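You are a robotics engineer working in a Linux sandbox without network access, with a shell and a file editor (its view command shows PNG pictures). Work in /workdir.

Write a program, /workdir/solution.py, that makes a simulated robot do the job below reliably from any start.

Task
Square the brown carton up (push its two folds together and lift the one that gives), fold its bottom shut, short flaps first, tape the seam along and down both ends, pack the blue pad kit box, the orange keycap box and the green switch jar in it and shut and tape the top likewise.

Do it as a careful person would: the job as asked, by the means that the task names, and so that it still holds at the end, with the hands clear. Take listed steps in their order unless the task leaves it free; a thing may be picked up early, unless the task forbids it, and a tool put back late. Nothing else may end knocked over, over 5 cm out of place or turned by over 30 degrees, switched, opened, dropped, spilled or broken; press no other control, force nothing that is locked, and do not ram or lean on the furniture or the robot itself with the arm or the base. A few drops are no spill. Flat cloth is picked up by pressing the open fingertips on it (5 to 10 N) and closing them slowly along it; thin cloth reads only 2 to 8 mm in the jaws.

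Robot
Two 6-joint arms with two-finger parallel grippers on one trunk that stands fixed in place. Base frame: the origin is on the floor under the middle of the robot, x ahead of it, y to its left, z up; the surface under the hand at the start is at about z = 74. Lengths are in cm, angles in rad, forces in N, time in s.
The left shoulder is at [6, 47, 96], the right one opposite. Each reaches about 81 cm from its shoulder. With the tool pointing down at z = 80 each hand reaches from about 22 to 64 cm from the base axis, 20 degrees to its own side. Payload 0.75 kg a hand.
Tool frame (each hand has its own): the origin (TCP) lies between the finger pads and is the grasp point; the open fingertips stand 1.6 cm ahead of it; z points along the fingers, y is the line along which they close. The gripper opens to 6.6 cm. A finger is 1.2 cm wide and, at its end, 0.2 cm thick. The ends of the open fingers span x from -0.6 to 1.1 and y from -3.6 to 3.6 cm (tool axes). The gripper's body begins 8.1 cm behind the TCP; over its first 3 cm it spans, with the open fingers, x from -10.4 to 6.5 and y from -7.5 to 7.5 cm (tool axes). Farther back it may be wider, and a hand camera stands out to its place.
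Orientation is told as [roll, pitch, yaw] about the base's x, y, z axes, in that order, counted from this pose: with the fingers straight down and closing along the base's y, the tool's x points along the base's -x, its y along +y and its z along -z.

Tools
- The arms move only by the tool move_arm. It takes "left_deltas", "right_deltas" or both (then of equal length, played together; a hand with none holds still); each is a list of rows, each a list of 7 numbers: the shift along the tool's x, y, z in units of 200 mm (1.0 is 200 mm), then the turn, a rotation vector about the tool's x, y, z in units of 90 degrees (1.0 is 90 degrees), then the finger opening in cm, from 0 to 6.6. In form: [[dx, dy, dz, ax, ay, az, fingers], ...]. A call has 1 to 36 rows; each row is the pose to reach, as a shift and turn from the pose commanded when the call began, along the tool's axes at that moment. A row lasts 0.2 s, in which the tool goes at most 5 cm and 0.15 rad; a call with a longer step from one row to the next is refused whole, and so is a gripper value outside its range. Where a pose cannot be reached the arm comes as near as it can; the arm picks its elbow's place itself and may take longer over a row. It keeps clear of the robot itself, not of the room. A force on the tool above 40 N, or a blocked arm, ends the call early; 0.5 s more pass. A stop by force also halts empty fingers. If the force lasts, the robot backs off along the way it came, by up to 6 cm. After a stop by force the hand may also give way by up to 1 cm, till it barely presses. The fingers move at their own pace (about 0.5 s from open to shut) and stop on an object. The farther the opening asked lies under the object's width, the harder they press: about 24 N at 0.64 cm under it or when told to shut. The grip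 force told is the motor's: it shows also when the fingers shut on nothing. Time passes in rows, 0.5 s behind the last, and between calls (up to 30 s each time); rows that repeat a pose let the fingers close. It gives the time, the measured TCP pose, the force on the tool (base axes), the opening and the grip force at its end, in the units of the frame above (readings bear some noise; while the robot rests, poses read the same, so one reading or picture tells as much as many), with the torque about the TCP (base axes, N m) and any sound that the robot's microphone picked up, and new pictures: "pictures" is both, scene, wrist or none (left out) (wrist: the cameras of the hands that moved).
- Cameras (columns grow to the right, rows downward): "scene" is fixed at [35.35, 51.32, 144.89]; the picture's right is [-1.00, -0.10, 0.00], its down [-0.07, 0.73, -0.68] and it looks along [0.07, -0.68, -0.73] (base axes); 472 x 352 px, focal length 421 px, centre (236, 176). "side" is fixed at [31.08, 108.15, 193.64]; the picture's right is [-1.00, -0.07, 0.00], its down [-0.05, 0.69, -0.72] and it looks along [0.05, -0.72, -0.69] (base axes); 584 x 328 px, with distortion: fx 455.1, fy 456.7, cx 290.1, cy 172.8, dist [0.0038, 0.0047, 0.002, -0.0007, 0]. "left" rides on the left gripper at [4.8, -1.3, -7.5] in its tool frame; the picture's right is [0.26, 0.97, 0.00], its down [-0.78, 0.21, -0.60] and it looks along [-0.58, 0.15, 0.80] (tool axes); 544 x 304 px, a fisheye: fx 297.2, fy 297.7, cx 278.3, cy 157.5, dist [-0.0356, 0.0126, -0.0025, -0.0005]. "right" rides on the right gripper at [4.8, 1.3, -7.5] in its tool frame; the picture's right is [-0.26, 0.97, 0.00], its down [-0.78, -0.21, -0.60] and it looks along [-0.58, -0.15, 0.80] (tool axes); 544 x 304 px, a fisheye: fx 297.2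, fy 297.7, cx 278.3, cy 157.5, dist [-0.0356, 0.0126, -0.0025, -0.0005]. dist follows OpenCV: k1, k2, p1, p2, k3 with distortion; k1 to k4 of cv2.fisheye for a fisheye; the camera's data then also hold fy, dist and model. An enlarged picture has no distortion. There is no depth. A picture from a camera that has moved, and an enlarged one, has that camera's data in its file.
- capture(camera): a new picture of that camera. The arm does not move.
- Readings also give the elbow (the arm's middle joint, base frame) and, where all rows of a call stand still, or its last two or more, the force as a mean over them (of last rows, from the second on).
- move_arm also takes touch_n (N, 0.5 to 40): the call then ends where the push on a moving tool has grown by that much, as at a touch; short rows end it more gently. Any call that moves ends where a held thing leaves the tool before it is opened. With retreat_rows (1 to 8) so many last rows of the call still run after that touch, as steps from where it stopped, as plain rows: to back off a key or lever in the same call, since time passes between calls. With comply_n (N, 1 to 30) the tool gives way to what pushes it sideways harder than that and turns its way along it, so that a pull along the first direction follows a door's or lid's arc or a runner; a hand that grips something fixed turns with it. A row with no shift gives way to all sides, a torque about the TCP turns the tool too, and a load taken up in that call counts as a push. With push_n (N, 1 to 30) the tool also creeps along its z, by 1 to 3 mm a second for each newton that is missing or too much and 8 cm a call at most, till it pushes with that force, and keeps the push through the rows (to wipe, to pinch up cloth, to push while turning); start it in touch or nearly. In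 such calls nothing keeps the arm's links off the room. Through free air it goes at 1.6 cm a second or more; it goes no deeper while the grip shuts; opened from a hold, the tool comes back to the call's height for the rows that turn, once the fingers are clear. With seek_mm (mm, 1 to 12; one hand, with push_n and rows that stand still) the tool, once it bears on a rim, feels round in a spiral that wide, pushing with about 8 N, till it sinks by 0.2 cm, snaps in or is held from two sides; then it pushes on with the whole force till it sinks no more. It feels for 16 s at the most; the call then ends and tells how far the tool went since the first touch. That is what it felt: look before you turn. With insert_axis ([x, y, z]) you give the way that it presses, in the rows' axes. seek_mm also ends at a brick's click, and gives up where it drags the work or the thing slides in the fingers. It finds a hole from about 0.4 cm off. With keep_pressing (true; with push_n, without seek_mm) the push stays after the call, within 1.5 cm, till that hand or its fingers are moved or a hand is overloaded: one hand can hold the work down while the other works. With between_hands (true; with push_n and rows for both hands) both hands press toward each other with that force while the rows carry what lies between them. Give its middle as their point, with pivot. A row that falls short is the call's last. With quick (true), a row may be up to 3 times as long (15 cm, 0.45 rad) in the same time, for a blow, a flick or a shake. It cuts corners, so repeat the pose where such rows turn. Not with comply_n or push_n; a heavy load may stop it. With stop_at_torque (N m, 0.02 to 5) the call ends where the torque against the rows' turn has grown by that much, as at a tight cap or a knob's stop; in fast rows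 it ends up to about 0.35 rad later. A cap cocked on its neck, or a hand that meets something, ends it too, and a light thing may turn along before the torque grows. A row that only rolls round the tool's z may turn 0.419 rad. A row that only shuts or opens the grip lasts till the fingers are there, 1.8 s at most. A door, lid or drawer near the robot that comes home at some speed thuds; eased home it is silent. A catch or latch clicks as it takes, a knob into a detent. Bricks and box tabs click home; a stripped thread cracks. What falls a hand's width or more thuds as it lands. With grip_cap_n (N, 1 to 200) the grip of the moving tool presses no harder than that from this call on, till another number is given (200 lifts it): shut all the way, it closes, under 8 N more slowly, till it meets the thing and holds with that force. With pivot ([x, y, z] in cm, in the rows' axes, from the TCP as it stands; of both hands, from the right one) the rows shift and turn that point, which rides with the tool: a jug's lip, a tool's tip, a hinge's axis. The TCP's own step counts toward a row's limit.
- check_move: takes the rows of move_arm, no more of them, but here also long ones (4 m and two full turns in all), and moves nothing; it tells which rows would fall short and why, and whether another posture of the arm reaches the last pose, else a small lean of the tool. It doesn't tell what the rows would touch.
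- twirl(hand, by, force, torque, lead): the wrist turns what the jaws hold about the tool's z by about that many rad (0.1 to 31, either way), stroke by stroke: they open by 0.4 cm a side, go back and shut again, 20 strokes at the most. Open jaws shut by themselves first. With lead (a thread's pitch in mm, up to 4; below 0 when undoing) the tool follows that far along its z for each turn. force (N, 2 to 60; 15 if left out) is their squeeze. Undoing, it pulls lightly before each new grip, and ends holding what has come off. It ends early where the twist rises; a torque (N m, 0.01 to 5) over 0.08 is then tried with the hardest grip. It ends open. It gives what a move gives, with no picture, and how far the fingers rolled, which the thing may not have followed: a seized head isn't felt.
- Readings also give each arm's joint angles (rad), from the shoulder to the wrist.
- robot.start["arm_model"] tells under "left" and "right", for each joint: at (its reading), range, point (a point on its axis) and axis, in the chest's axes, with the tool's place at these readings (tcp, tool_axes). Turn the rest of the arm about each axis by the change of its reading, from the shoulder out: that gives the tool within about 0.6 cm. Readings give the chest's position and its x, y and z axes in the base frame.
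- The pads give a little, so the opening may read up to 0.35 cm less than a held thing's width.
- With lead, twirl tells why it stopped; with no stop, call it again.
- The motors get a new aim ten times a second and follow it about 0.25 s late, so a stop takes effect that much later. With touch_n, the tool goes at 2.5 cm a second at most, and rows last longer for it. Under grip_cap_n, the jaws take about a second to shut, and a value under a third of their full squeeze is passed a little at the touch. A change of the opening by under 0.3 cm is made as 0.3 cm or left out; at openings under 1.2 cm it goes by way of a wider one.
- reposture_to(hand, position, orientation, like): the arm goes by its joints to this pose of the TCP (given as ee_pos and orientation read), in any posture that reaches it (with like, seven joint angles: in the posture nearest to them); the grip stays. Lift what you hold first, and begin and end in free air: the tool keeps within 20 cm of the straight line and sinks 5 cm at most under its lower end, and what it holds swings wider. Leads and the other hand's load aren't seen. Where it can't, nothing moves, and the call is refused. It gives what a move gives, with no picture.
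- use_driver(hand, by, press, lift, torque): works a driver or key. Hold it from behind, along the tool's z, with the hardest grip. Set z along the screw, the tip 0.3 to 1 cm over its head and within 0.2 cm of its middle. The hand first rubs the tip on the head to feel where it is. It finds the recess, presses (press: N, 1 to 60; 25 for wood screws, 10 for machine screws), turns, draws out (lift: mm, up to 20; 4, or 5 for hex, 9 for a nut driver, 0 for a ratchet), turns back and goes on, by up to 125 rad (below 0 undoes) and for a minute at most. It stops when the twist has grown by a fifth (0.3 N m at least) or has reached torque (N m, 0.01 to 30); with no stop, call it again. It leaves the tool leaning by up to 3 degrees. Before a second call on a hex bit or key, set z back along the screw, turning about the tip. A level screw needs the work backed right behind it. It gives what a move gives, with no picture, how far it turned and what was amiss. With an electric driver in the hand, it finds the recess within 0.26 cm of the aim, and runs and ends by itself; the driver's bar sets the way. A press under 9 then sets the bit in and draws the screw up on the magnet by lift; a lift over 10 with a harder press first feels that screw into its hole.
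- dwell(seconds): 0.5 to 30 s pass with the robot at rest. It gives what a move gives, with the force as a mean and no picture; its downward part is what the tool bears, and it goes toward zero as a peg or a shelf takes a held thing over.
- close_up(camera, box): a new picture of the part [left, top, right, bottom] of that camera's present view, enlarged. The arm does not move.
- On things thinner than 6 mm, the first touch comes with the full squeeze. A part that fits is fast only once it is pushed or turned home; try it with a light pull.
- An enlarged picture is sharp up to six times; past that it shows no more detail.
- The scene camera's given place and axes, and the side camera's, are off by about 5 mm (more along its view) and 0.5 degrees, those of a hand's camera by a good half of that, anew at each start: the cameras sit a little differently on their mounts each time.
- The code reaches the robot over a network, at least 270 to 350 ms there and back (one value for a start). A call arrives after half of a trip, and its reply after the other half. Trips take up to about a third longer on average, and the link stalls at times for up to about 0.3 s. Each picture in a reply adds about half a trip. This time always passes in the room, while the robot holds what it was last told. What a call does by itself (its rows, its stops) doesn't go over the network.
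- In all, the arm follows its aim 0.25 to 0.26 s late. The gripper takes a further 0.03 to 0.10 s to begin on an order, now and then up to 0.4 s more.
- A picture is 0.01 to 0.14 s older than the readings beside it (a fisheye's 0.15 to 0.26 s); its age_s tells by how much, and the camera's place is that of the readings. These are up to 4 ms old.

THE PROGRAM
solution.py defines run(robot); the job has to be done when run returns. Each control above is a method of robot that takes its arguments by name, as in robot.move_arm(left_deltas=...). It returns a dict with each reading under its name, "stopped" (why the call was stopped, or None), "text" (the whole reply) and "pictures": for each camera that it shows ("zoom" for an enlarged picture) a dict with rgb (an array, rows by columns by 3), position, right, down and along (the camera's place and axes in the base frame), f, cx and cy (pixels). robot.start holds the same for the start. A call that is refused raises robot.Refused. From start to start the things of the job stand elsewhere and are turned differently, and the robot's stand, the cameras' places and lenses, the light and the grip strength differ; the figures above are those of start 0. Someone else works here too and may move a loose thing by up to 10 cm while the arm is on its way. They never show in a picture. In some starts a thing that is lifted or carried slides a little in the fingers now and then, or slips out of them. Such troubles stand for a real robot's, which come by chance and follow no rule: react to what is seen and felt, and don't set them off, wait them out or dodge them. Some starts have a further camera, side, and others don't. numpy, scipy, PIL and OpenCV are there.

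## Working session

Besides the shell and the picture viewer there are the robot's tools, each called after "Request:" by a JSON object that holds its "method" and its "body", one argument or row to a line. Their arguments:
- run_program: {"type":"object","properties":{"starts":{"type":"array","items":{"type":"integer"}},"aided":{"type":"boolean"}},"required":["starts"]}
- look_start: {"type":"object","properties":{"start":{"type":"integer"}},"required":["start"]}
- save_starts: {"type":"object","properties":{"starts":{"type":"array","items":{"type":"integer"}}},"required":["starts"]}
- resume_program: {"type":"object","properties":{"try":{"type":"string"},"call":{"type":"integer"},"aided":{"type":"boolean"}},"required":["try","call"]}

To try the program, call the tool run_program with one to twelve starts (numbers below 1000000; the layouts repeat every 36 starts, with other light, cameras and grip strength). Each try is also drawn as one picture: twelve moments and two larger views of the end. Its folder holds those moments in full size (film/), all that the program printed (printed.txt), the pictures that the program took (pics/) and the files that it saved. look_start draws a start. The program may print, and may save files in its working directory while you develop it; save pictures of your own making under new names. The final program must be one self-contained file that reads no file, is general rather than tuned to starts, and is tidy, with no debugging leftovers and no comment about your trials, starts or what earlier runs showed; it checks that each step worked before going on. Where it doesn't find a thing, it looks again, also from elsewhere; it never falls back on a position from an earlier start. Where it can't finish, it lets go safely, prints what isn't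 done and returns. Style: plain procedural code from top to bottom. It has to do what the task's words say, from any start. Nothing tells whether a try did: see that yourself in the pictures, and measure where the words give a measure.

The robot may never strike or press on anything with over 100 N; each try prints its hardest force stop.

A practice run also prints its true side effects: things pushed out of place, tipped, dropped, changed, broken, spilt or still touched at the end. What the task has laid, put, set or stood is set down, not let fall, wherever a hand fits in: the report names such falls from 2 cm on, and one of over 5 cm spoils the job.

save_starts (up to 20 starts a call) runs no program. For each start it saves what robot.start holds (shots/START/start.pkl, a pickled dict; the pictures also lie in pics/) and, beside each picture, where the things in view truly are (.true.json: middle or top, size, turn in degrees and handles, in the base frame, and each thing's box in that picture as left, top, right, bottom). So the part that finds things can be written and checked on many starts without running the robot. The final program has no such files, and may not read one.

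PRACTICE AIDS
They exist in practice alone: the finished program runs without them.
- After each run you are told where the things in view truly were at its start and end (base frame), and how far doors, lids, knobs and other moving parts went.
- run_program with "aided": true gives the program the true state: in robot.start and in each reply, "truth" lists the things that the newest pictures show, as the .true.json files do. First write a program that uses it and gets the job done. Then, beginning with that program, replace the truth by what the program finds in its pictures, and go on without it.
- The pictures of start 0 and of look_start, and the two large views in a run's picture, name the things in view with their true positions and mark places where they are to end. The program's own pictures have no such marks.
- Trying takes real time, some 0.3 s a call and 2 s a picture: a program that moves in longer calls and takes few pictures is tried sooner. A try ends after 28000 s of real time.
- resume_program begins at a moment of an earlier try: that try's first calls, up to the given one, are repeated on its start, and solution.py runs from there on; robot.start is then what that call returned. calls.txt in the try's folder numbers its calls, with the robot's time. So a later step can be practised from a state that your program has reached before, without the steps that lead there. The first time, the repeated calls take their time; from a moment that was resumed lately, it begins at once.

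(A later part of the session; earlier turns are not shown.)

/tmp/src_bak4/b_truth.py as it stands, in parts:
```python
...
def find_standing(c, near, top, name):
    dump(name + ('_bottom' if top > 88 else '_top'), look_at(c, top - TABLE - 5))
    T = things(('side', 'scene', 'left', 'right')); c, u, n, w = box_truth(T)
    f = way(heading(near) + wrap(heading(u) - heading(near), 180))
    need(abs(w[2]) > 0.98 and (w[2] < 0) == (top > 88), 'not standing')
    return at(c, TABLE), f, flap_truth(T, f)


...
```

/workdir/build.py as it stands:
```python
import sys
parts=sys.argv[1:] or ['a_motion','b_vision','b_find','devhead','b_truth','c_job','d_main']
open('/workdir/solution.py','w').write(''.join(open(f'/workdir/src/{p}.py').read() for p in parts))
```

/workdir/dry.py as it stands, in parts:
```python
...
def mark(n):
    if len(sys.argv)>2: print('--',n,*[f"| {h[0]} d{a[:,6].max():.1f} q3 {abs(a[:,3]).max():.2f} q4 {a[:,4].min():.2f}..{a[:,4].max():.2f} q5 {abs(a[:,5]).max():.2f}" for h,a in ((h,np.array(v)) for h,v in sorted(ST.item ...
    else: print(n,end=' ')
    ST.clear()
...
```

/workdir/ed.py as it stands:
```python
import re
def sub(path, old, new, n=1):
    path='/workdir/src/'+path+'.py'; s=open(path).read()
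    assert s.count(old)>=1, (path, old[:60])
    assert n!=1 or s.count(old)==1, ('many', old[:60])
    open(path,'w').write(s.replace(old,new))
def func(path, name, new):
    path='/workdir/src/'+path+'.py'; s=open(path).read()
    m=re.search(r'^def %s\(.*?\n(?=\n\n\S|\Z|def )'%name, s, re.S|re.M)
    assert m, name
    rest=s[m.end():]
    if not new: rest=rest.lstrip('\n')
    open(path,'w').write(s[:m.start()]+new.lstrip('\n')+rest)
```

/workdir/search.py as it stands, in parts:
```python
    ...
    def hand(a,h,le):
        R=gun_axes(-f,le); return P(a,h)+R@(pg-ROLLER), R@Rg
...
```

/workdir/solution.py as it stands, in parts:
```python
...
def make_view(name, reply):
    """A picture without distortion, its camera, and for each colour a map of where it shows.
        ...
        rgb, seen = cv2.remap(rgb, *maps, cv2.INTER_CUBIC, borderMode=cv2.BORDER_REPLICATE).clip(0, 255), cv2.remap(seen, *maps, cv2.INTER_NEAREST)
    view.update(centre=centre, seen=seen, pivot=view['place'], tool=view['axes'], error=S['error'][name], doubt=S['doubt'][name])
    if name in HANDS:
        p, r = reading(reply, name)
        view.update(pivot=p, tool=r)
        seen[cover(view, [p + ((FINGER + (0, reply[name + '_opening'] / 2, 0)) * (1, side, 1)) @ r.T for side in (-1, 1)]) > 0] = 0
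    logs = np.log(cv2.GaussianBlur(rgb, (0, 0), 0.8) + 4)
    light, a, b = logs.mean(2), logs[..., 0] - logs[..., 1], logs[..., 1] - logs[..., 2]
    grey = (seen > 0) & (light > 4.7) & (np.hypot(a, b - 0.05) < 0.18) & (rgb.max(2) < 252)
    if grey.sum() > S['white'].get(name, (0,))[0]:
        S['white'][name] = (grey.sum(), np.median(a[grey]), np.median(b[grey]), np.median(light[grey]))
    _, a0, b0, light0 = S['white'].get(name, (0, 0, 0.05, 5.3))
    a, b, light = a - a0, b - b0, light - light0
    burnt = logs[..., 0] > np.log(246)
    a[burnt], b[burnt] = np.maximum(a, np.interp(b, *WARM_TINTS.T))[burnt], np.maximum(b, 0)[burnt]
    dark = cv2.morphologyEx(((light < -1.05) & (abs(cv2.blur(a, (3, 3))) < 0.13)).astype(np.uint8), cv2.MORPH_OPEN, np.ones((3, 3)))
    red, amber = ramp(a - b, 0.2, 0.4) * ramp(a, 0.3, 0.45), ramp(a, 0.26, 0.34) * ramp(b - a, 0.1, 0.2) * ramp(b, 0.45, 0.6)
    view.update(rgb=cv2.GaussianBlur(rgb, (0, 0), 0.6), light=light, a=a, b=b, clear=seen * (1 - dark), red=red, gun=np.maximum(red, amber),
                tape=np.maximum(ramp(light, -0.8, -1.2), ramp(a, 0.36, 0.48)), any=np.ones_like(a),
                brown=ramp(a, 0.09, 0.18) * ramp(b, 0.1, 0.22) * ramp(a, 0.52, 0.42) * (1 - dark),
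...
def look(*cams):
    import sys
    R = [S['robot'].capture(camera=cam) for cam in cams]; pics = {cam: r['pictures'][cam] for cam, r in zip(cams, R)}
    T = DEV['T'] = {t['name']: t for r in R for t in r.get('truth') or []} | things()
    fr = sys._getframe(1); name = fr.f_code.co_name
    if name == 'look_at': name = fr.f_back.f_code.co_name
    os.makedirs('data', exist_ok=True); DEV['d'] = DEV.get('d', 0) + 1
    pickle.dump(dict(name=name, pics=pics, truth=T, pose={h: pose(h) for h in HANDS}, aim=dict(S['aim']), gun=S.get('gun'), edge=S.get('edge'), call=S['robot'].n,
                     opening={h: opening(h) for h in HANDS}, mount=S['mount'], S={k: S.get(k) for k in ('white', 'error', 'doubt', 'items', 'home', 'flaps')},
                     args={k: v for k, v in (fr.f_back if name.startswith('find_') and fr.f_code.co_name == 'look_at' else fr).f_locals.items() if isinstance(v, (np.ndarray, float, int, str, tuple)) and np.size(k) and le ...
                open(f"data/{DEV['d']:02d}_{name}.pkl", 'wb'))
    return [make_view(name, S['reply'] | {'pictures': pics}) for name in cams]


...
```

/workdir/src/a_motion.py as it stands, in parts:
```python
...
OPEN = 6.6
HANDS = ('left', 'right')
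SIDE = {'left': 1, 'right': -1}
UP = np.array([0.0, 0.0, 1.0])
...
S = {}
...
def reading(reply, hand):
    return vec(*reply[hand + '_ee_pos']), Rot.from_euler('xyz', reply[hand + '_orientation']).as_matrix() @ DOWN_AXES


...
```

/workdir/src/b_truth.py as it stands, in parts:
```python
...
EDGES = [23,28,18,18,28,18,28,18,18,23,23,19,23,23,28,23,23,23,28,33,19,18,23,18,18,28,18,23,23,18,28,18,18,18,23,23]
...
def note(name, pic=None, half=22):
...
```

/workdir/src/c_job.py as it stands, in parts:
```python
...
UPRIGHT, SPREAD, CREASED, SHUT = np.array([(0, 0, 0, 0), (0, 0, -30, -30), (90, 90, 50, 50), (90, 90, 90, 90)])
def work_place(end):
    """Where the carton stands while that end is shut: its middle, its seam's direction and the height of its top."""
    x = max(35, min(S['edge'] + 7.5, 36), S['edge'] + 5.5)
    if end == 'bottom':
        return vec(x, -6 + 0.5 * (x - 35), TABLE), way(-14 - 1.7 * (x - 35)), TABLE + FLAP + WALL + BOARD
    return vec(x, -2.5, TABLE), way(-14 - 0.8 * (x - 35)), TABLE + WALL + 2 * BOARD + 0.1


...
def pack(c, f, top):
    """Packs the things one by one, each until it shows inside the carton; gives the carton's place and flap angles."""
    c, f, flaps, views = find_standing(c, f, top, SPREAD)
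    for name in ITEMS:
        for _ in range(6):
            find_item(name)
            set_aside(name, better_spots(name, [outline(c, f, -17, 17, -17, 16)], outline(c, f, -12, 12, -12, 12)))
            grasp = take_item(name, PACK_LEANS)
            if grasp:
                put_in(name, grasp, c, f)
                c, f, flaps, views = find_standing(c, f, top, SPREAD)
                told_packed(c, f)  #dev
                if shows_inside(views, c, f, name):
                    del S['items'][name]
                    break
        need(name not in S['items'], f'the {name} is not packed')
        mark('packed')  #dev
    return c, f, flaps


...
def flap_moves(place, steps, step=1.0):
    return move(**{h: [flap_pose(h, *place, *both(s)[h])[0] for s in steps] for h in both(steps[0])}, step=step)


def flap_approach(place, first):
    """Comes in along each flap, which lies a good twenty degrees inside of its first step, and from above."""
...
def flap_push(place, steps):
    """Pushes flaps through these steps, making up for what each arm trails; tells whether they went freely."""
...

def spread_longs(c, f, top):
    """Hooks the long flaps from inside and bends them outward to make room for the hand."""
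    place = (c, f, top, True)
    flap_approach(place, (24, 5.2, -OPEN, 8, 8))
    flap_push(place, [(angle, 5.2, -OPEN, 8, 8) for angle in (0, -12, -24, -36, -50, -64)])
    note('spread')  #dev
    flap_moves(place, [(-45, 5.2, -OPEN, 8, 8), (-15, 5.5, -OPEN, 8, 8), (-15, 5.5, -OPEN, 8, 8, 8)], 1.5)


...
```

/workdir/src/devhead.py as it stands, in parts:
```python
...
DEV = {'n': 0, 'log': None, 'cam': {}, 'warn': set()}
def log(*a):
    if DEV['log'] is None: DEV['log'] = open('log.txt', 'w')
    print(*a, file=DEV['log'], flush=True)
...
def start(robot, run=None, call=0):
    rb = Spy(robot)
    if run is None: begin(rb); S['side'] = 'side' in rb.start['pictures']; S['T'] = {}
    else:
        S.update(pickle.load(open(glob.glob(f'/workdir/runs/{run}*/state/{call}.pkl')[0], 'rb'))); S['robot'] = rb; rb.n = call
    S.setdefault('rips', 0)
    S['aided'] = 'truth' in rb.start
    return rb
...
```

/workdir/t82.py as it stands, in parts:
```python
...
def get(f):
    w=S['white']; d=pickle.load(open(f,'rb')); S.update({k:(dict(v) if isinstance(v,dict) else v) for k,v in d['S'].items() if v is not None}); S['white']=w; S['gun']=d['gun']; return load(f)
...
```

View /tmp/sheet.png

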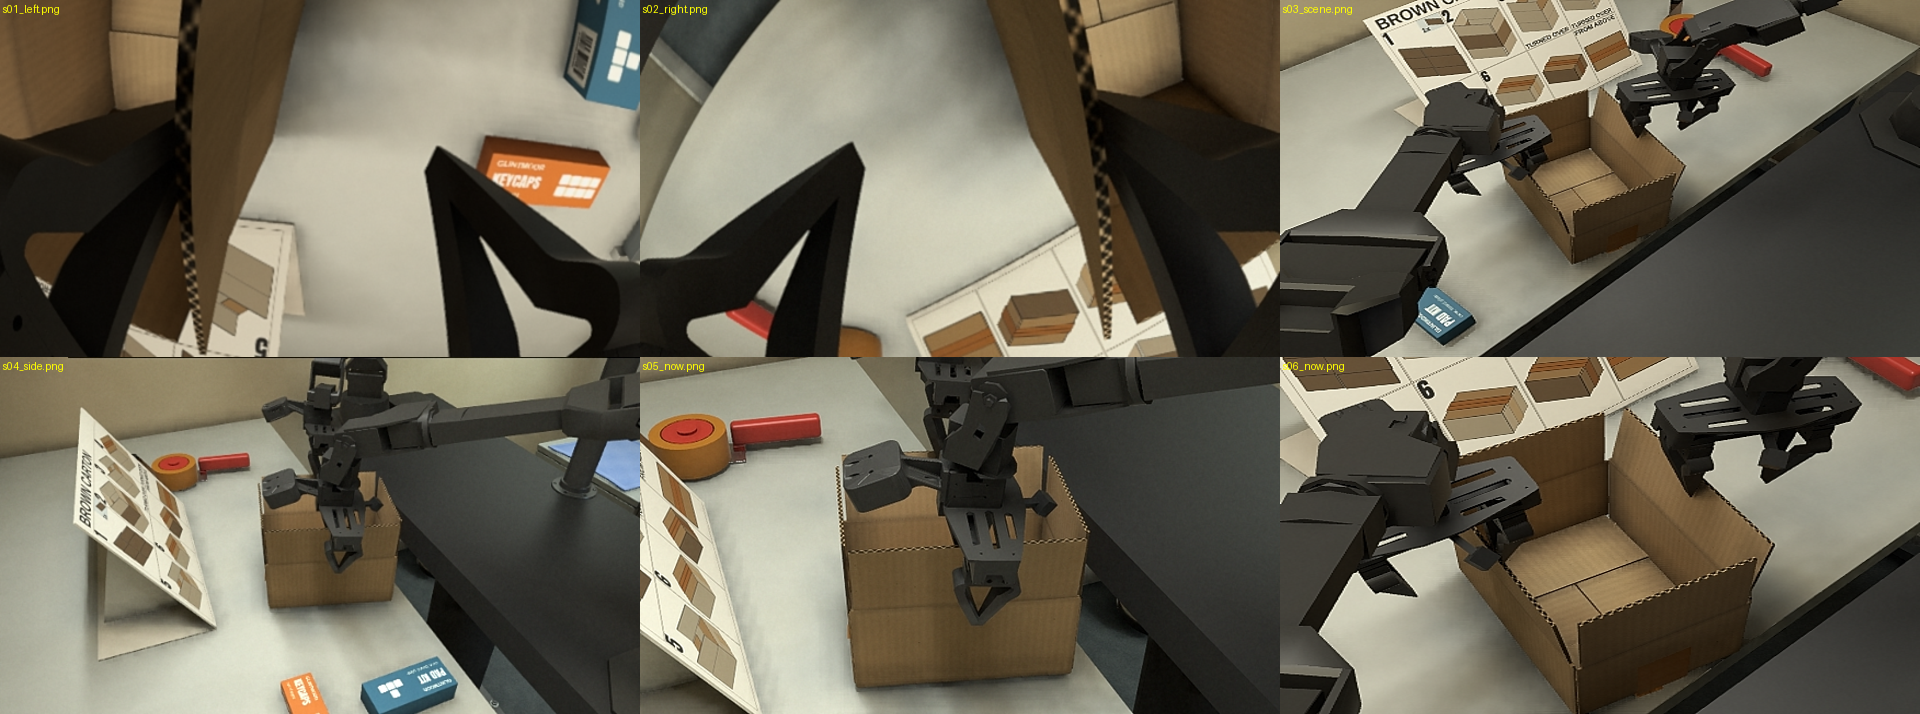

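```bash
cd /workdir; export OMP_NUM_THREADS=1 OPENBLAS_NUM_THREADS=1; sed -n 47,62p src/b_truth.py; PYTHONPATH=. python3 - <<'E'
from ed import *
sub('c_job','''    """Hooks the long flaps from inside and bends them outward to make room for the hand."""
    place = (c, f, top, True)
    flap_approach(place, (24, 5.2, -OPEN, 8, 8))
    flap_push(place, [(angle, 5.2, -OPEN, 8, 8) for angle in (0, -12, -24, -36, -50, -64)])
    note('spread')  #dev
    flap_moves(place, [(-45, 5.2, -OPEN, 8, 8), (-15, 5.5, -OPEN, 8, 8), (-15, 5.5, -OPEN, 8, 8, 8)], 1.5)
''','''    """Hooks the long flaps from inside and bends them outward until they leave room for the hand; gives the carton's place."""
    for radius in (5.2, 4.4, 4.4):
        place = (c, f, top, True)
        flap_approach(place, (24, radius, -OPEN, 8, 8))
        flap_push(place, [(angle, radius, -OPEN, 8, 8) for angle in (0, -12, -24, -36, -50, -64)])
        note('spread')  #dev
        flap_moves(place, [(-45, radius, -OPEN, 8, 8), (-15, 5.5, -OPEN, 8, 8), (-15, 5.5, -OPEN, 8, 8, 8)], 1.5)
        c, f, flaps, _ = find_standing(c, f, top, SPREAD)
        if max(flaps[2:]) < -18:
            break
    return c, f
''')
sub('c_job','''    """Packs the things one by one, each until it shows inside the carton; gives the carton's place and flap angles."""
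    c, f, flaps, views = find_standing(c, f, top, SPREAD)
''','''    """Packs the things one by one, each until it shows inside the carton; gives the carton's place and flap angles."""
''')
sub('c_job','''    spread_longs(c, f, top)
    mark('spread')  #dev
''','''    c, f = spread_longs(c, f, top)
    mark('spread')  #dev
''')
E
cat > src/t_x.py <<'E'


def run(robot):
    robot.start['pictures'] = {c: robot.capture(camera=c)['pictures'][c] for c in ('left', 'right', 'side')}
    rb = robot
    poses = {h: reading(robot.start, h) for h in HANDS}
    rb.move_arm(**{h + '_deltas': [[*(r.T @ (np.array([0, -SIDE[h] * 1.5, 0]) + k * UP) / 20), 0, 0, 0, 6.6] for k in (0, 3, 6, 9, 12)] for h, (p, r) in poses.items()})
    robot.start.update(rb.dwell(seconds=1))
    robot.start['pictures'] = {c: robot.capture(camera=c)['pictures'][c] for c in ('left', 'right', 'side')}
    start(robot)
    S['edge'] = EDGES[int(os.getcwd().split('start')[-1]) % 36]
    try:
        c, f, flaps, _ = find_standing(*work_place('top'), UPRIGHT)
        DEV['flaps'] = 1
        spread_longs(c, f, work_place('top')[2])
    except Exception as trouble:
        import traceback; log('FAILED', trouble if isinstance(trouble, Failed) else traceback.format_exc()[-900:])
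E
python3 build.py a_motion b_vision b_find devhead b_truth c_job t_x
```

```text
def flap_note(step, place):
    """Where the outer fingertips are on the real carton: inward of the hinge, along the hinge, above it."""
    if not S.get('aided'): return log('  ', [round(v[0]) for v in step.values()], *[pose(h)[0] - S['aim'][h][0] for h in step], [opening(h) for h in step])
    c0, f0, top, long = place
    T = things(); c, u, n, w = box_truth(T); f = way(heading(f0) + wrap(heading(u) - heading(f0), 180)); l = np.cross(UP, f)
    end = 'bottom' if w[2] < 0 else 'top'
    s = f"   {[round(v[0]) for v in step.values()]} dc=({(c - c0) @ f0:.1f},{(c - c0) @ np.cross(UP, f0):.1f}) daz={heading(f) - heading(f0):.0f} sh={shear(T):.0f}" + (f' tip={np.degrees(np.arccos(abs(w[2]))):.0f}' if abs(w[2]) < .999 else '')
    for h in step:
        inward = -SIDE[h] * l if long else SIDE[h] * f
        k = min((k for k in T if k.endswith(end + ' flap') and (k.split()[2] in ('front', 'back')) == long), key=lambda k: (vec(*T[k]['centre']) - c) @ inward, default=None)
        p, r = pose(h); e = p - S['aim'][h][0]
        q = p + r @ vec(0.4, -np.sign(r[:, 1] @ inward) * opening(h) / 2, 1.6) - (at(c, top - BOARD * (1 if long else 2)) - (WIDTH if long else LENGTH) / 2 * inward)
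        x, z = q @ inward, q[2]
        s += f" | {h[0]} {T[k]['now'] if k else 999:.0f} tip r={np.hypot(x, z):.1f} a={np.degrees(np.arctan2(x, z)):.0f} s={q @ np.cross(UP, inward):.1f} e=({e @ inward:.1f},{e @ np.cross(UP, inward):.1f},{e[2]:.1f}) o={opening(h):.1f}"
    log(s)
Traceback (most recent call last):
  File "<stdin>", line 24, in <module>
  File "/workdir/ed.py", line 4, in sub
    assert s.count(old)>=1, (path, old[:60])
           ^^^^^^^^^^^^^^^
AssertionError: ('/workdir/src/c_job.py', "    spread_longs(c, f, top)\n    mark('spread')  #dev\n")
```

Request:
{"method": "resume_program", "body": {
  "try": "107_start238",
  "call": 813,
  "aided": true
}}

```text
start 238: the program ran to its end; ended at 1534 s after 35 calls; force stops 0; side effects: none; picture: runs/109_start238/film.png
truly, at the start (base frame, cm): brown carton middle [38.0, -5.5, 74.2], turned -104.0 degrees; blue pad kit box middle [33.1, 16.5, 75.9], turned -94.0 degrees; brown carton inside top [33.7, -4.5, 81.8], turned -104.0 degrees; orange keycap box middle [45.2, 17.8, 75.3], turned 76.0 degrees; green switch jar middle [55.1, 12.4, 76.2], turned -73.0 degrees; brown carton back wall middle [34.4, -20.1, 75.1], turned to 178.0 degrees (shut 90.0, open 0.0); brown carton left wall middle [38.8, -2.1, 74.8], turned to 2.0 degrees (shut 90.0, open 0.0); brown carton back bottom flap middle [25.8, -18.0, 75.1], turned to 0.0 degrees (shut 90.0, open 0.0); brown carton front bottom flap middle [29.4, -3.4, 74.2], turned to 0.0 degrees (shut 90.0, open 0.0); brown carton left bottom flap middle [30.6, -0.1, 74.8], turned to 0.0 degrees (shut 90.0, open 0.0); brown carton back top flap middle [43.1, -22.2, 75.1], turned to 0.0 degrees (shut 90.0, open 0.0); brown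 carton front top flap middle [46.6, -7.6, 74.2], turned to 0.0 degrees (shut 90.0, open 0.0); brown carton left top flap middle [47.1, -4.1, 74.8], turned to 0.0 degrees (shut 90.0, open 0.0); green plug middle [43.4, 43.5, 74.5], turned -90.0 degrees; leaflet middle [66.8, -18.9, 87.3], turned -92.0 degrees; green cable middle [33.8, 48.5, 74.3]
truly, at the end (base frame, cm): brown carton middle [38.8, 0.4, 85.4], turned 90.0 degrees; blue pad kit box middle [34.3, 26.5, 75.9], turned 1.0 degrees; brown carton inside top [34.4, 8.1, 85.0], turned 90.0 degrees; orange keycap box middle [49.2, 24.4, 75.3], turned 89.0 degrees; green switch jar middle [43.0, 36.2, 76.3], turned -43.0 degrees; brown carton right bottom flap middle [34.2, 8.6, 92.7], turned to 89.9 degrees (shut 90.0, open 0.0); brown carton right wall middle [38.8, 8.6, 96.5], turned to 87.5 degrees (shut 90.0, open 0.0); brown carton back bottom flap middle [33.8, 12.0, 85.5], turned to 90.1 degrees (shut 90.0, open 0.0); brown carton front bottom flap middle [33.8, 4.3, 85.2], turned to 90.2 degrees (shut 90.0, open 0.0); brown carton right top flap middle [47.3, 8.5, 96.5], turned to 0.2 degrees (shut 90.0, open 0.0); brown carton back wall middle [38.9, 15.8, 85.3], turned to 92.5 degrees (shut 90.0, open 0.0); brown carton back top flap middle [47.8, 15.7, 85.3], turned to 0.1 degrees (shut 90.0, open 0.0); brown carton front top flap middle [47.6, -0.4, 85.4], turned to -11.8 degrees (shut 90.0, open 0.0)
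truly, parts that move: brown carton back wall turns from 90 (shut) to 0 (open) degrees: 178 at the start, 92.5 to 178 on the way, 92.5 at the end; brown carton left wall turns from 90 (shut) to 0 (open) degrees: 2 at the start, 2 to 87.5 on the way, 87.5 at the end; brown carton back bottom flap turns from 90 (shut) to 0 (open) degrees: 0 at the start, 0 to 90.1 on the way, 90.1 at the end; brown carton front bottom flap turns from 90 (shut) to 0 (open) degrees: 0 at the start, 0 to 90.2 on the way, 90.2 at the end; brown carton left bottom flap turns from 90 (shut) to 0 (open) degrees: 0 at the start, 0 to 89.9 on the way, 89.9 at the end; brown carton back top flap turns from 90 (shut) to 0 (open) degrees: 0 at the start, -7.7 to 0.1 on the way, 0.1 at the end; brown carton front top flap turns from 90 (shut) to 0 (open) degrees: 0 at the start, -11.8 to 0 on the way, -11.8 at the end; brown carton left top flap turns from 90 (shut) to 0 (open) degrees: 0 at the start, 0 to 1.1 on the way, 1.1 at the end
```

```bash
cd /workdir; cat $(ls -d runs/*_start238 | tail -1)/log.txt | cut -c1-230
```

```text
  TEXT 4 heard: thud
  #1 standing [ 44.1   6.6 -24.8  85.8   0.1   5.4 -27.   -6. ] share 0.24
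       err [  5.2  -1.5  65.2  -6.7  -0.1   5.4 -27.1   5.8] w [ 1. -0. -0.]
  #2 standing [ 45.3   8.6  -1.   84.3  -2.9  27.2 -23.5 -12.7] share 0.32
       err [  6.4   0.5  89.   -8.2  -3.1  26.1 -23.6  -0.9] w [ 1. -0. -0.]
  #3 standing [ 45.5   9.1  -0.1  89.6 -27.    1.2   8.8 -27.3] share 0.41
       err [  6.6   1.   89.9  -2.9 -27.2   0.1   8.7 -15.5] w [ 1. -0. -0.]
FAILED the carton does not stand as it should
```

```bash
cd /workdir; grep -n "spread" src/c_job.py; cat ed.py; sed -n '/^def job/,/^def let_go/p' src/c_job.py
```

```text
116:    """Whether the hand, coming down to this pose, passes the spread flaps of the carton that is being packed."""
664:def spread_longs(c, f, top):
670:        note('spread')  #dev
import re
def sub(path, old, new, n=1):
    path='/workdir/src/'+path+'.py'; s=open(path).read()
    assert s.count(old)>=1, (path, old[:60])
    assert n!=1 or s.count(old)==1, ('many', old[:60])
    open(path,'w').write(s.replace(old,new))
def func(path, name, new):
    path='/workdir/src/'+path+'.py'; s=open(path).read()
    m=re.search(r'^def %s\(.*?\n(?=\n\n\S|\Z|def )'%name, s, re.S|re.M)
    assert m, name
    rest=s[m.end():]
    if not new: rest=rest.lstrip('\n')
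    open(path,'w').write(s[:m.start()]+new.lstrip('\n')+rest)
```

```bash
cd /workdir; export OMP_NUM_THREADS=1 OPENBLAS_NUM_THREADS=1; PYTHONPATH=. python3 - <<'E'
from ed import *
sub('d_main','''    spread_longs(c, f, top)
''','''    c, f = spread_longs(c, f, top)
''')
sub('c_job',"[(-45, radius, -OPEN, 8, 8), (-15, 5.5, -OPEN, 8, 8), (-15, 5.5, -OPEN, 8, 8, 8)], 1.5)","[(-45, radius, -OPEN, 8, 8), (-15, 5.2, -OPEN, 8, 8), (12, 5.2, -OPEN, 8, 8), (12, 5.2, -OPEN, 8, 8, 8)], 1.5)")
E
sed -n '/^def spread_longs/,/^# ---/p' src/c_job.py; sed -n '/^def pack(/,/^# ---/p' src/c_job.py
python3 - <<'E'
s=open('/workdir/src/t_x.py').read()
s=s.replace("(np.array([0, -SIDE[h] * 1.5, 0]) + k * UP) / 20), 0, 0, 0, 6.6] for k in (0, 3, 6, 9, 12)]","(np.array([-SIDE[h] * 1.0, -SIDE[h] * 3.6, 0]) + k * UP) / 20), 0, 0, 0, 6.6] for k in (0, 0, 0, 0, 3, 6, 9, 12)]")
open('/workdir/src/t_x.py','w').write(s)
E
python3 build.py a_motion b_vision b_find devhead b_truth c_job t_x
```

```text
def spread_longs(c, f, top):
    """Hooks the long flaps from inside and bends them outward until they leave room for the hand; gives the carton's place."""
    for radius in (5.2, 4.4, 4.4):
        place = (c, f, top, True)
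        flap_approach(place, (24, radius, -OPEN, 8, 8))
        flap_push(place, [(angle, radius, -OPEN, 8, 8) for angle in (0, -12, -24, -36, -50, -64)])
        note('spread')  #dev
        flap_moves(place, [(-45, radius, -OPEN, 8, 8), (-15, 5.2, -OPEN, 8, 8), (12, 5.2, -OPEN, 8, 8), (12, 5.2, -OPEN, 8, 8, 8)], 1.5)
        c, f, flaps, _ = find_standing(c, f, top, SPREAD)
        if max(flaps[2:]) < -18:
            break
    return c, f


# ---------------------------------------------------------------- taping
def pack(c, f, top):
    """Packs the things one by one, each until it shows inside the carton; gives the carton's place and flap angles."""
    for name in ITEMS:
        for _ in range(6):
            find_item(name)
            set_aside(name, better_spots(name, [outline(c, f, -17, 17, -17, 16)], outline(c, f, -12, 12, -12, 12)))
            grasp = take_item(name, PACK_LEANS)
            if grasp:
                put_in(name, grasp, c, f)
                c, f, flaps, views = find_standing(c, f, top, SPREAD)
                told_packed(c, f)  #dev
                if shows_inside(views, c, f, name):
                    del S['items'][name]
                    break
        need(name not in S['items'], f'the {name} is not packed')
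        mark('packed')  #dev
    return c, f, flaps


# ---------------------------------------------------------------- squaring the carton
```

Request:
{"method": "resume_program", "body": {
  "try": "107_start238",
  "call": 813,
  "aided": true
}}

```text
start 238: the program ran to its end; ended at 1563 s after 75 calls; force stops 0; side effects: none; picture: runs/110_start238/film.png
truly, at the start (base frame, cm): brown carton middle [38.0, -5.5, 74.2], turned -104.0 degrees; blue pad kit box middle [33.1, 16.5, 75.9], turned -94.0 degrees; brown carton inside top [33.7, -4.5, 81.8], turned -104.0 degrees; orange keycap box middle [45.2, 17.8, 75.3], turned 76.0 degrees; green switch jar middle [55.1, 12.4, 76.2], turned -73.0 degrees; brown carton back wall middle [34.4, -20.1, 75.1], turned to 178.0 degrees (shut 90.0, open 0.0); brown carton left wall middle [38.8, -2.1, 74.8], turned to 2.0 degrees (shut 90.0, open 0.0); brown carton back bottom flap middle [25.8, -18.0, 75.1], turned to 0.0 degrees (shut 90.0, open 0.0); brown carton front bottom flap middle [29.4, -3.4, 74.2], turned to 0.0 degrees (shut 90.0, open 0.0); brown carton left bottom flap middle [30.6, -0.1, 74.8], turned to 0.0 degrees (shut 90.0, open 0.0); brown carton back top flap middle [43.1, -22.2, 75.1], turned to 0.0 degrees (shut 90.0, open 0.0); brown carton front top flap middle [46.6, -7.6, 74.2], turned to 0.0 degrees (shut 90.0, open 0.0); brown carton left top flap middle [47.1, -4.1, 74.8], turned to 0.0 degrees (shut 90.0, open 0.0); green plug middle [43.4, 43.5, 74.5], turned -90.0 degrees; leaflet middle [66.8, -18.9, 87.3], turned -92.0 degrees; green cable middle [33.8, 48.5, 74.3]
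truly, at the end (base frame, cm): brown carton middle [35.2, -8.0, 79.2], turned 163.0 degrees; blue pad kit box middle [34.3, 26.5, 75.9], turned 1.0 degrees; brown carton inside top [37.5, -0.7, 74.8], turned 163.0 degrees; orange keycap box middle [49.2, 24.4, 75.3], turned 89.0 degrees; green switch jar middle [43.0, 36.2, 76.3], turned -43.0 degrees; brown carton right top flap middle [26.5, 2.7, 87.7], turned to -0.1 degrees (shut 90.0, open 0.0); brown carton front top flap middle [34.4, -10.4, 87.2], turned to -41.0 degrees (shut 90.0, open 0.0); brown carton back top flap middle [39.8, 8.9, 87.5], turned to -34.4 degrees (shut 90.0, open 0.0); brown carton right wall middle [26.5, 2.7, 79.2], turned to 87.4 degrees (shut 90.0, open 0.0); brown carton back wall middle [39.2, 6.8, 79.2], turned to 92.6 degrees (shut 90.0, open 0.0); brown carton left top flap middle [47.8, -3.9, 87.7], turned to 0.0 degrees (shut 90.0, open 0.0); brown carton right bottom flap middle [30.2, 1.7, 74.6], turned to 89.9 degrees (shut 90.0, open 0.0); brown carton back bottom flap middle [38.0, 3.2, 74.2], turned to 90.0 degrees (shut 90.0, open 0.0); brown carton front bottom flap middle [36.3, -4.4, 74.2], turned to 90.2 degrees (shut 90.0, open 0.0); brown carton left wall middle [47.8, -3.9, 79.2], turned to 87.4 degrees (shut 90.0, open 0.0)
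truly, parts that move: brown carton back wall turns from 90 (shut) to 0 (open) degrees: 178 at the start, 92.6 to 178 on the way, 92.6 at the end; brown carton left wall turns from 90 (shut) to 0 (open) degrees: 2 at the start, 2 to 87.4 on the way, 87.4 at the end; brown carton back bottom flap turns from 90 (shut) to 0 (open) degrees: 0 at the start, 0 to 90.1 on the way, 90 at the end; brown carton front bottom flap turns from 90 (shut) to 0 (open) degrees: 0 at the start, 0 to 90.2 on the way, 90.2 at the end; brown carton left bottom flap turns from 90 (shut) to 0 (open) degrees: 0 at the start, 0 to 89.9 on the way, 89.8 at the end; brown carton back top flap turns from 90 (shut) to 0 (open) degrees: 0 at the start, -63.7 to 0 on the way, -34.4 at the end; brown carton front top flap turns from 90 (shut) to 0 (open) degrees: 0 at the start, -74.2 to 0 on the way, -41 at the end; brown carton left top flap turns from 90 (shut) to 0 (open) degrees: 0 at the start, 0 to 0 on the way, 0 at the end
```

```bash
cd /workdir; cat $(ls -d runs/*_start238 | tail -1)/log.txt | cut -c1-230
```

```text
  #1 standing [ 36.3  -1.9 -17.   92.2  -0.7  -0.2  -2.4  -1.8] share 0.74
       err [-0.2  0.7  0.8  4.8 -0.6 -0.2 -1.3 -0.4] w [-0. -0.  1.]
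   [0, 0] dc=(0.0,-0.4) daz=1 sh=87 | l -6 tip r=7.6 a=-56 s=-0.3 e=(1.0,-0.5,0.0) o=6.6 | r -6 tip r=7.5 a=-55 s=0.5 e=(0.3,0.3,0.1) o=6.6
   [0, 0] dc=(0.2,-0.3) daz=0 sh=87 | l -8 tip r=7.8 a=-57 s=-0.4 e=(1.4,-0.7,0.0) o=6.6 | r -8 tip r=7.6 a=-55 s=0.4 e=(0.5,0.4,0.1) o=6.6
   [0, 0] dc=(0.3,-0.3) daz=0 sh=87 | l -10 tip r=8.0 a=-57 s=-0.3 e=(1.7,-0.8,0.1) o=6.6 | r -10 tip r=7.8 a=-56 s=0.4 e=(0.6,0.5,0.1) o=6.6
   [-12, -12] dc=(-0.1,-0.2) daz=0 sh=87 | l -15 tip r=8.3 a=-59 s=-0.2 e=(2.6,-1.1,0.2) o=6.6 | r -19 tip r=8.4 a=-59 s=0.3 e=(1.1,0.9,0.3) o=6.6
   [-12, -12] dc=(0.3,-0.1) daz=0 sh=87 | l -20 tip r=8.6 a=-62 s=-0.1 e=(2.7,-1.0,0.5) o=6.6 | r -26 tip r=8.8 a=-62 s=0.3 e=(1.1,0.9,0.3) o=6.6
   [-24, -24] dc=(0.5,1.3) daz=-1 sh=87 | l -24 tip r=8.7 a=-66 s=-0.2 e=(2.3,-0.7,0.5) o=6.6 | r -44 tip r=11.2 a=-70 s=-0.0 e=(0.8,0.6,0.5) o=6.6
   [-24, -24] dc=(0.5,1.3) daz=-1 sh=87 | l -24 tip r=8.7 a=-66 s=-0.3 e=(1.8,-0.5,0.9) o=6.6 | r -47 tip r=11.3 a=-71 s=-0.0 e=(0.5,0.3,0.5) o=6.6
   [-36, -36] dc=(0.5,1.3) daz=-1 sh=87 | l -29 tip r=9.0 a=-68 s=-0.3 e=(2.0,-0.3,1.2) o=6.6 | r -52 tip r=11.7 a=-73 s=0.1 e=(0.6,0.2,0.8) o=6.6
   [-36, -36] dc=(0.5,1.3) daz=-1 sh=87 | l -31 tip r=9.0 a=-69 s=-0.3 e=(1.9,-0.1,1.6) o=6.6 | r -54 tip r=11.8 a=-74 s=0.1 e=(0.5,0.0,0.8) o=6.6
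   [-50, -50] dc=(0.5,1.3) daz=-1 sh=87 | l -52 tip r=10.0 a=-77 s=-0.3 e=(1.5,0.0,1.5) o=6.6 | r -63 tip r=12.4 a=-79 s=0.2 e=(0.6,-0.0,0.8) o=6.6
   [-50, -50] dc=(0.5,1.3) daz=-1 sh=87 | l -60 tip r=10.2 a=-80 s=-0.4 e=(0.8,0.2,1.4) o=6.6 | r -65 tip r=12.4 a=-80 s=0.2 e=(0.4,-0.1,0.8) o=6.6
   [-50, -50] dc=(0.5,1.3) daz=-1 sh=87 | l -58 tip r=10.2 a=-80 s=-0.4 e=(0.4,0.3,1.0) o=6.6 | r -66 tip r=12.5 a=-81 s=0.2 e=(0.3,-0.2,0.6) o=6.6
   [-64, -64] dc=(0.5,1.3) daz=-1 sh=87 | l -64 tip r=10.4 a=-82 s=-0.4 e=(0.4,0.5,1.3) o=6.6 | r -74 tip r=12.7 a=-85 s=0.2 e=(0.5,-0.2,0.7) o=6.6
spread: t=1548 c=[37.2 -0.8 79.2] az=162 w=[-0. -0.  1.] baB=90 baT=-64 frB=90 frT=-74 leB=90 leW=87 riB=90 
  #2 standing [ 36.9  -0.1 -16.7  92.5  -0.2   0.8 -33.  -39.1] share 0.75
       err [-0.3  0.5  0.8  5.1 -0.1  0.8  1.4  1.9] w [-0. -0.  1.]
```

```bash
cd /workdir; export OMP_NUM_THREADS=1 OPENBLAS_NUM_THREADS=1; PYTHONPATH=. python3 - <<'E'
from ed import *
func('c_job','spread_longs','''
def spread_longs(c, f, top):
    """Hooks the long flaps from inside and bends them outward until they leave room for the hand; gives the carton's place."""
    def hook(angle, rise=0):
        return angle, 5.2, -OPEN, 8, 8, rise

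    for _ in range(3):
        place = (c, f, top, True)
        flap_approach(place, hook(24))
        flap_push(place, map(hook, (0, -12, -24, -36, -50, -64)))
        note('spread')  #dev
        flap_moves(place, [hook(-45), hook(-15), hook(12), hook(12, 8)], 1.5)
        c, f, flaps, _ = find_standing(c, f, top, SPREAD)
        if max(flaps[2:]) < -18:
            break
    return c, f
''')
sub('b_truth','''    T = DEV['T'] = {t['name']''','''    n = int(os.getcwd().split('start')[-1])
    for cam in cams if 244 <= n <= 248 else ():
        if cam in (HANDS if n > 246 else HANDS[n % 2:][:1]):
            if cam not in DEV.setdefault('gain', {}):
                v = make_view(cam, S['reply'] | {'pictures': pics}); S['white'].pop(cam)
                DEV['gain'][cam] = 220 / np.median(v['rgb'][(v['brown'] > .9) & (v['light'] > -.45)][:, 1]); log('gain', cam, DEV['gain'][cam])
            pics[cam] = dict(pics[cam], rgb=np.clip(pics[cam]['rgb'] * DEV['gain'][cam], 0, 254).astype(np.uint8))
    T = DEV['T'] = {t['name']''')
E
python3 t82.py 225 '106_start22[01]' 2>&1 | cut -c1-260; python3 t82.py 245 '106_start22[89]' 2>&1 | cut -c1-260; python3 build.py; cp solution.py /tmp/dev_111.py
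```

```text
220 [98269.0, 0.03, 0.08, 5.28] [13402.0, 0.03, 0.09, 5.31] tube:0.3 blue:0.3 oran:0.2 gree:0.4 gun:0.1 edge:0.0 53blue:0.0 54blue:0.0 57oran:0.0 58oran:0.0 61gree:0.0 62gree:0.0 25grip:0.0 26grip:0.0
221 [120248.0, -0.01, 0.06, 5.3] [19636.0, -0.01, 0.05, 5.29] tube:0.1 blue:0.1 oran:0.3 gree:0.4 gun:0.0 edge:0.0 51blue:0.2 52blue:0.1 55oran:0.1 56oran:0.0 59gree:0.1 60gree:0.0 23grip:0.1 24grip:0.0
228 [120495.0, 0.02, 0.09, 5.26] [13272.0, 0.02, 0.08, 5.24] tube:0.1 blue:0.3 oran:0.4 gree:0.4 gun:0.0 edge:9.5 58blue:0.0 59blue:0.0 62oran:0.1 63oran:0.0 66gree:0.1 67gree:0.0 22grip:0.0 23grip:0.0
229 [116574.0, 0.05, 0.07, 5.23] [10983.0, 0.03, 0.05, 5.2] tube:0.2 blue:0.2 oran:0.5 gree:0.7 gun:0.0 edge:11.5 52blue:0.2 53blue:0.1 56oran:0.1 57oran:0.0 60gree:0.1 61gree:0.0 22grip:0.0 23grip:0.0
```

```bash
cd /workdir; export OMP_NUM_THREADS=1 OPENBLAS_NUM_THREADS=1; PYTHONPATH=. python3 - <<'E'
from ed import *
sub('b_vision',"""    grey = (seen > 0) & (light > 4.7) & (np.hypot(a, b - 0.05) < 0.18) & (rgb.max(2) < 252)
    if grey.sum() > S['white'].get(name, (0,))[0]:
        S['white'][name] = (grey.sum(), np.median(a[grey]), np.median(b[grey]), np.median(light[grey]))
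""","""    pale = (seen > 0) & (light > 4.7) & (np.hypot(a, b - 0.05) < 0.18)
    grey = pale & (rgb.max(2) < 252)
    if grey.sum() > S['white'].get(name, (0,))[0]:
        S['white'][name] = (grey.sum(), np.median(a[grey]), np.median(b[grey]), np.median(light[pale]))
""")
E
python3 t82.py 225 '106_start22[01]' 2>&1 | cut -c1-260; python3 t82.py 245 '106_start22[6-9]' 2>&1 | cut -c1-260; python3 build.py; cp solution.py /tmp/dev_111.py
```

```text
220 [98269.0, 0.03, 0.08, 5.28] [13426.0, 0.03, 0.09, 5.55] tube:0.2 blue:0.3 oran:0.2 gree:0.4 gun:0.1 edge:0.0 53blue:0.1 54blue:0.0 57oran:0.0 58oran:0.0 61gree:0.0 62gree:0.0 25grip:0.0 26grip:0.0
221 [120248.0, -0.01, 0.06, 5.3] [19667.0, -0.01, 0.06, 5.55] tube:0.0 blue:0.1 oran:0.3 gree:0.4 gun:0.0 edge:0.0 51blue:0.2 52blue:0.1 55oran:0.1 56oran:0.0 59gree:0.1 60gree:0.0 23grip:0.0 24grip:0.0
226 [121052.0, -0.02, 0.05, 5.41] [19260.0, -0.01, 0.07, 5.55] tube:0.3 blue:0.1 oran:LOST gree:0.3 gun:0.0 edge:0.0 65blue:0.1 66blue:0.0 69oran:0.1 70oran:0.0 73gree:0.0 74gree:0.0 26grip:0.1 27grip:0.0
227 [110448.0, -0.02, 0.05, 5.42] [16394.0, -0.01, 0.01, 5.55] tube:0.1 blue:0.3 oran:LOST gree:0.6 gun:0.0 edge:0.0 54blue:0.1 55blue:0.1 58oran:0.1 59oran:0.0 62gree:0.0 63gree:0.0 27grip:0.0 28grip:0.0
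228 [120495.0, 0.02, 0.09, 5.26] [13258.0, 0.02, 0.08, 5.55] tube:0.1 blue:0.3 oran:0.3 gree:0.4 gun:0.0 edge:0.0 58blue:0.0 59blue:0.0 62oran:0.1 63oran:0.0 66gree:0.1 67gree:0.0 22grip:0.0 23grip:0.0
229 [116574.0, 0.05, 0.07, 5.23] [10952.0, 0.03, 0.05, 5.55] tube:0.2 blue:0.2 oran:0.5 gree:0.7 gun:0.0 edge:0.5 52blue:0.2 53blue:0.1 56oran:0.1 57oran:0.0 60gree:0.0 61gree:0.0 22grip:0.1 23grip:0.0
```

```bash
cd /workdir && ls && ls runs | tail -15 && wc -l src/*.py && diff solution.py /tmp/dev_111.py && echo same
```

```text
__pycache__
alld.sh
build.py
calib.py
cstat.py
dev.py
dg.sh
dm.py
dry.py
e1.py
e2.py
e3.py
ed.py
endpics.py
final.py
last.sh
lg.sh
lib.py
mont.py
pick.py
pics
rect.py
reg.py
runs
scan.py
search.py
search2.py
search3.py
sheet.py
shots
snd.py
solution.py
src
start0
t1.py
t10.py
t11.py
t12.py
t13.py
t14.py
t15.py
t16.py
t17.py
t18.py
t19.py
t2.py
t20.py
t21.py
t22.py
t23.py
t24.py
t25.py
t3.py
t30.py
t31.py
t32.py
t33.py
t34.py
t4.py
t40.py
t41.py
t5.py
t50.py
t51.py
t52.py
t53.py
t54.py
t55.py
t56.py
t57.py
t58.py
t59.py
t6.py
t60.py
t61.py
t62.py
t63.py
t64.py
t65.py
t7.py
t70.py
t71.py
t72.py
t73.py
t74.py
t8.py
t80.py
t81.py
t82.py
t83.py
t9.py
t9b.py
topview.py
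tp.sh
v
vt.py
107_start232
107_start233
107_start234
107_start235
107_start236
107_start237
107_start238
107_start239
107_start240
107_start241
107_start242
107_start243
108_start238
109_start238
110_start238
   305 src/a_motion.py
   343 src/b_find.py
   161 src/b_truth.py
   253 src/b_vision.py
  1121 src/c_job.py
    44 src/d_main.py
    72 src/devhead.py
    21 src/t_probe.py
    17 src/t_x.py
  2337 total
same
```

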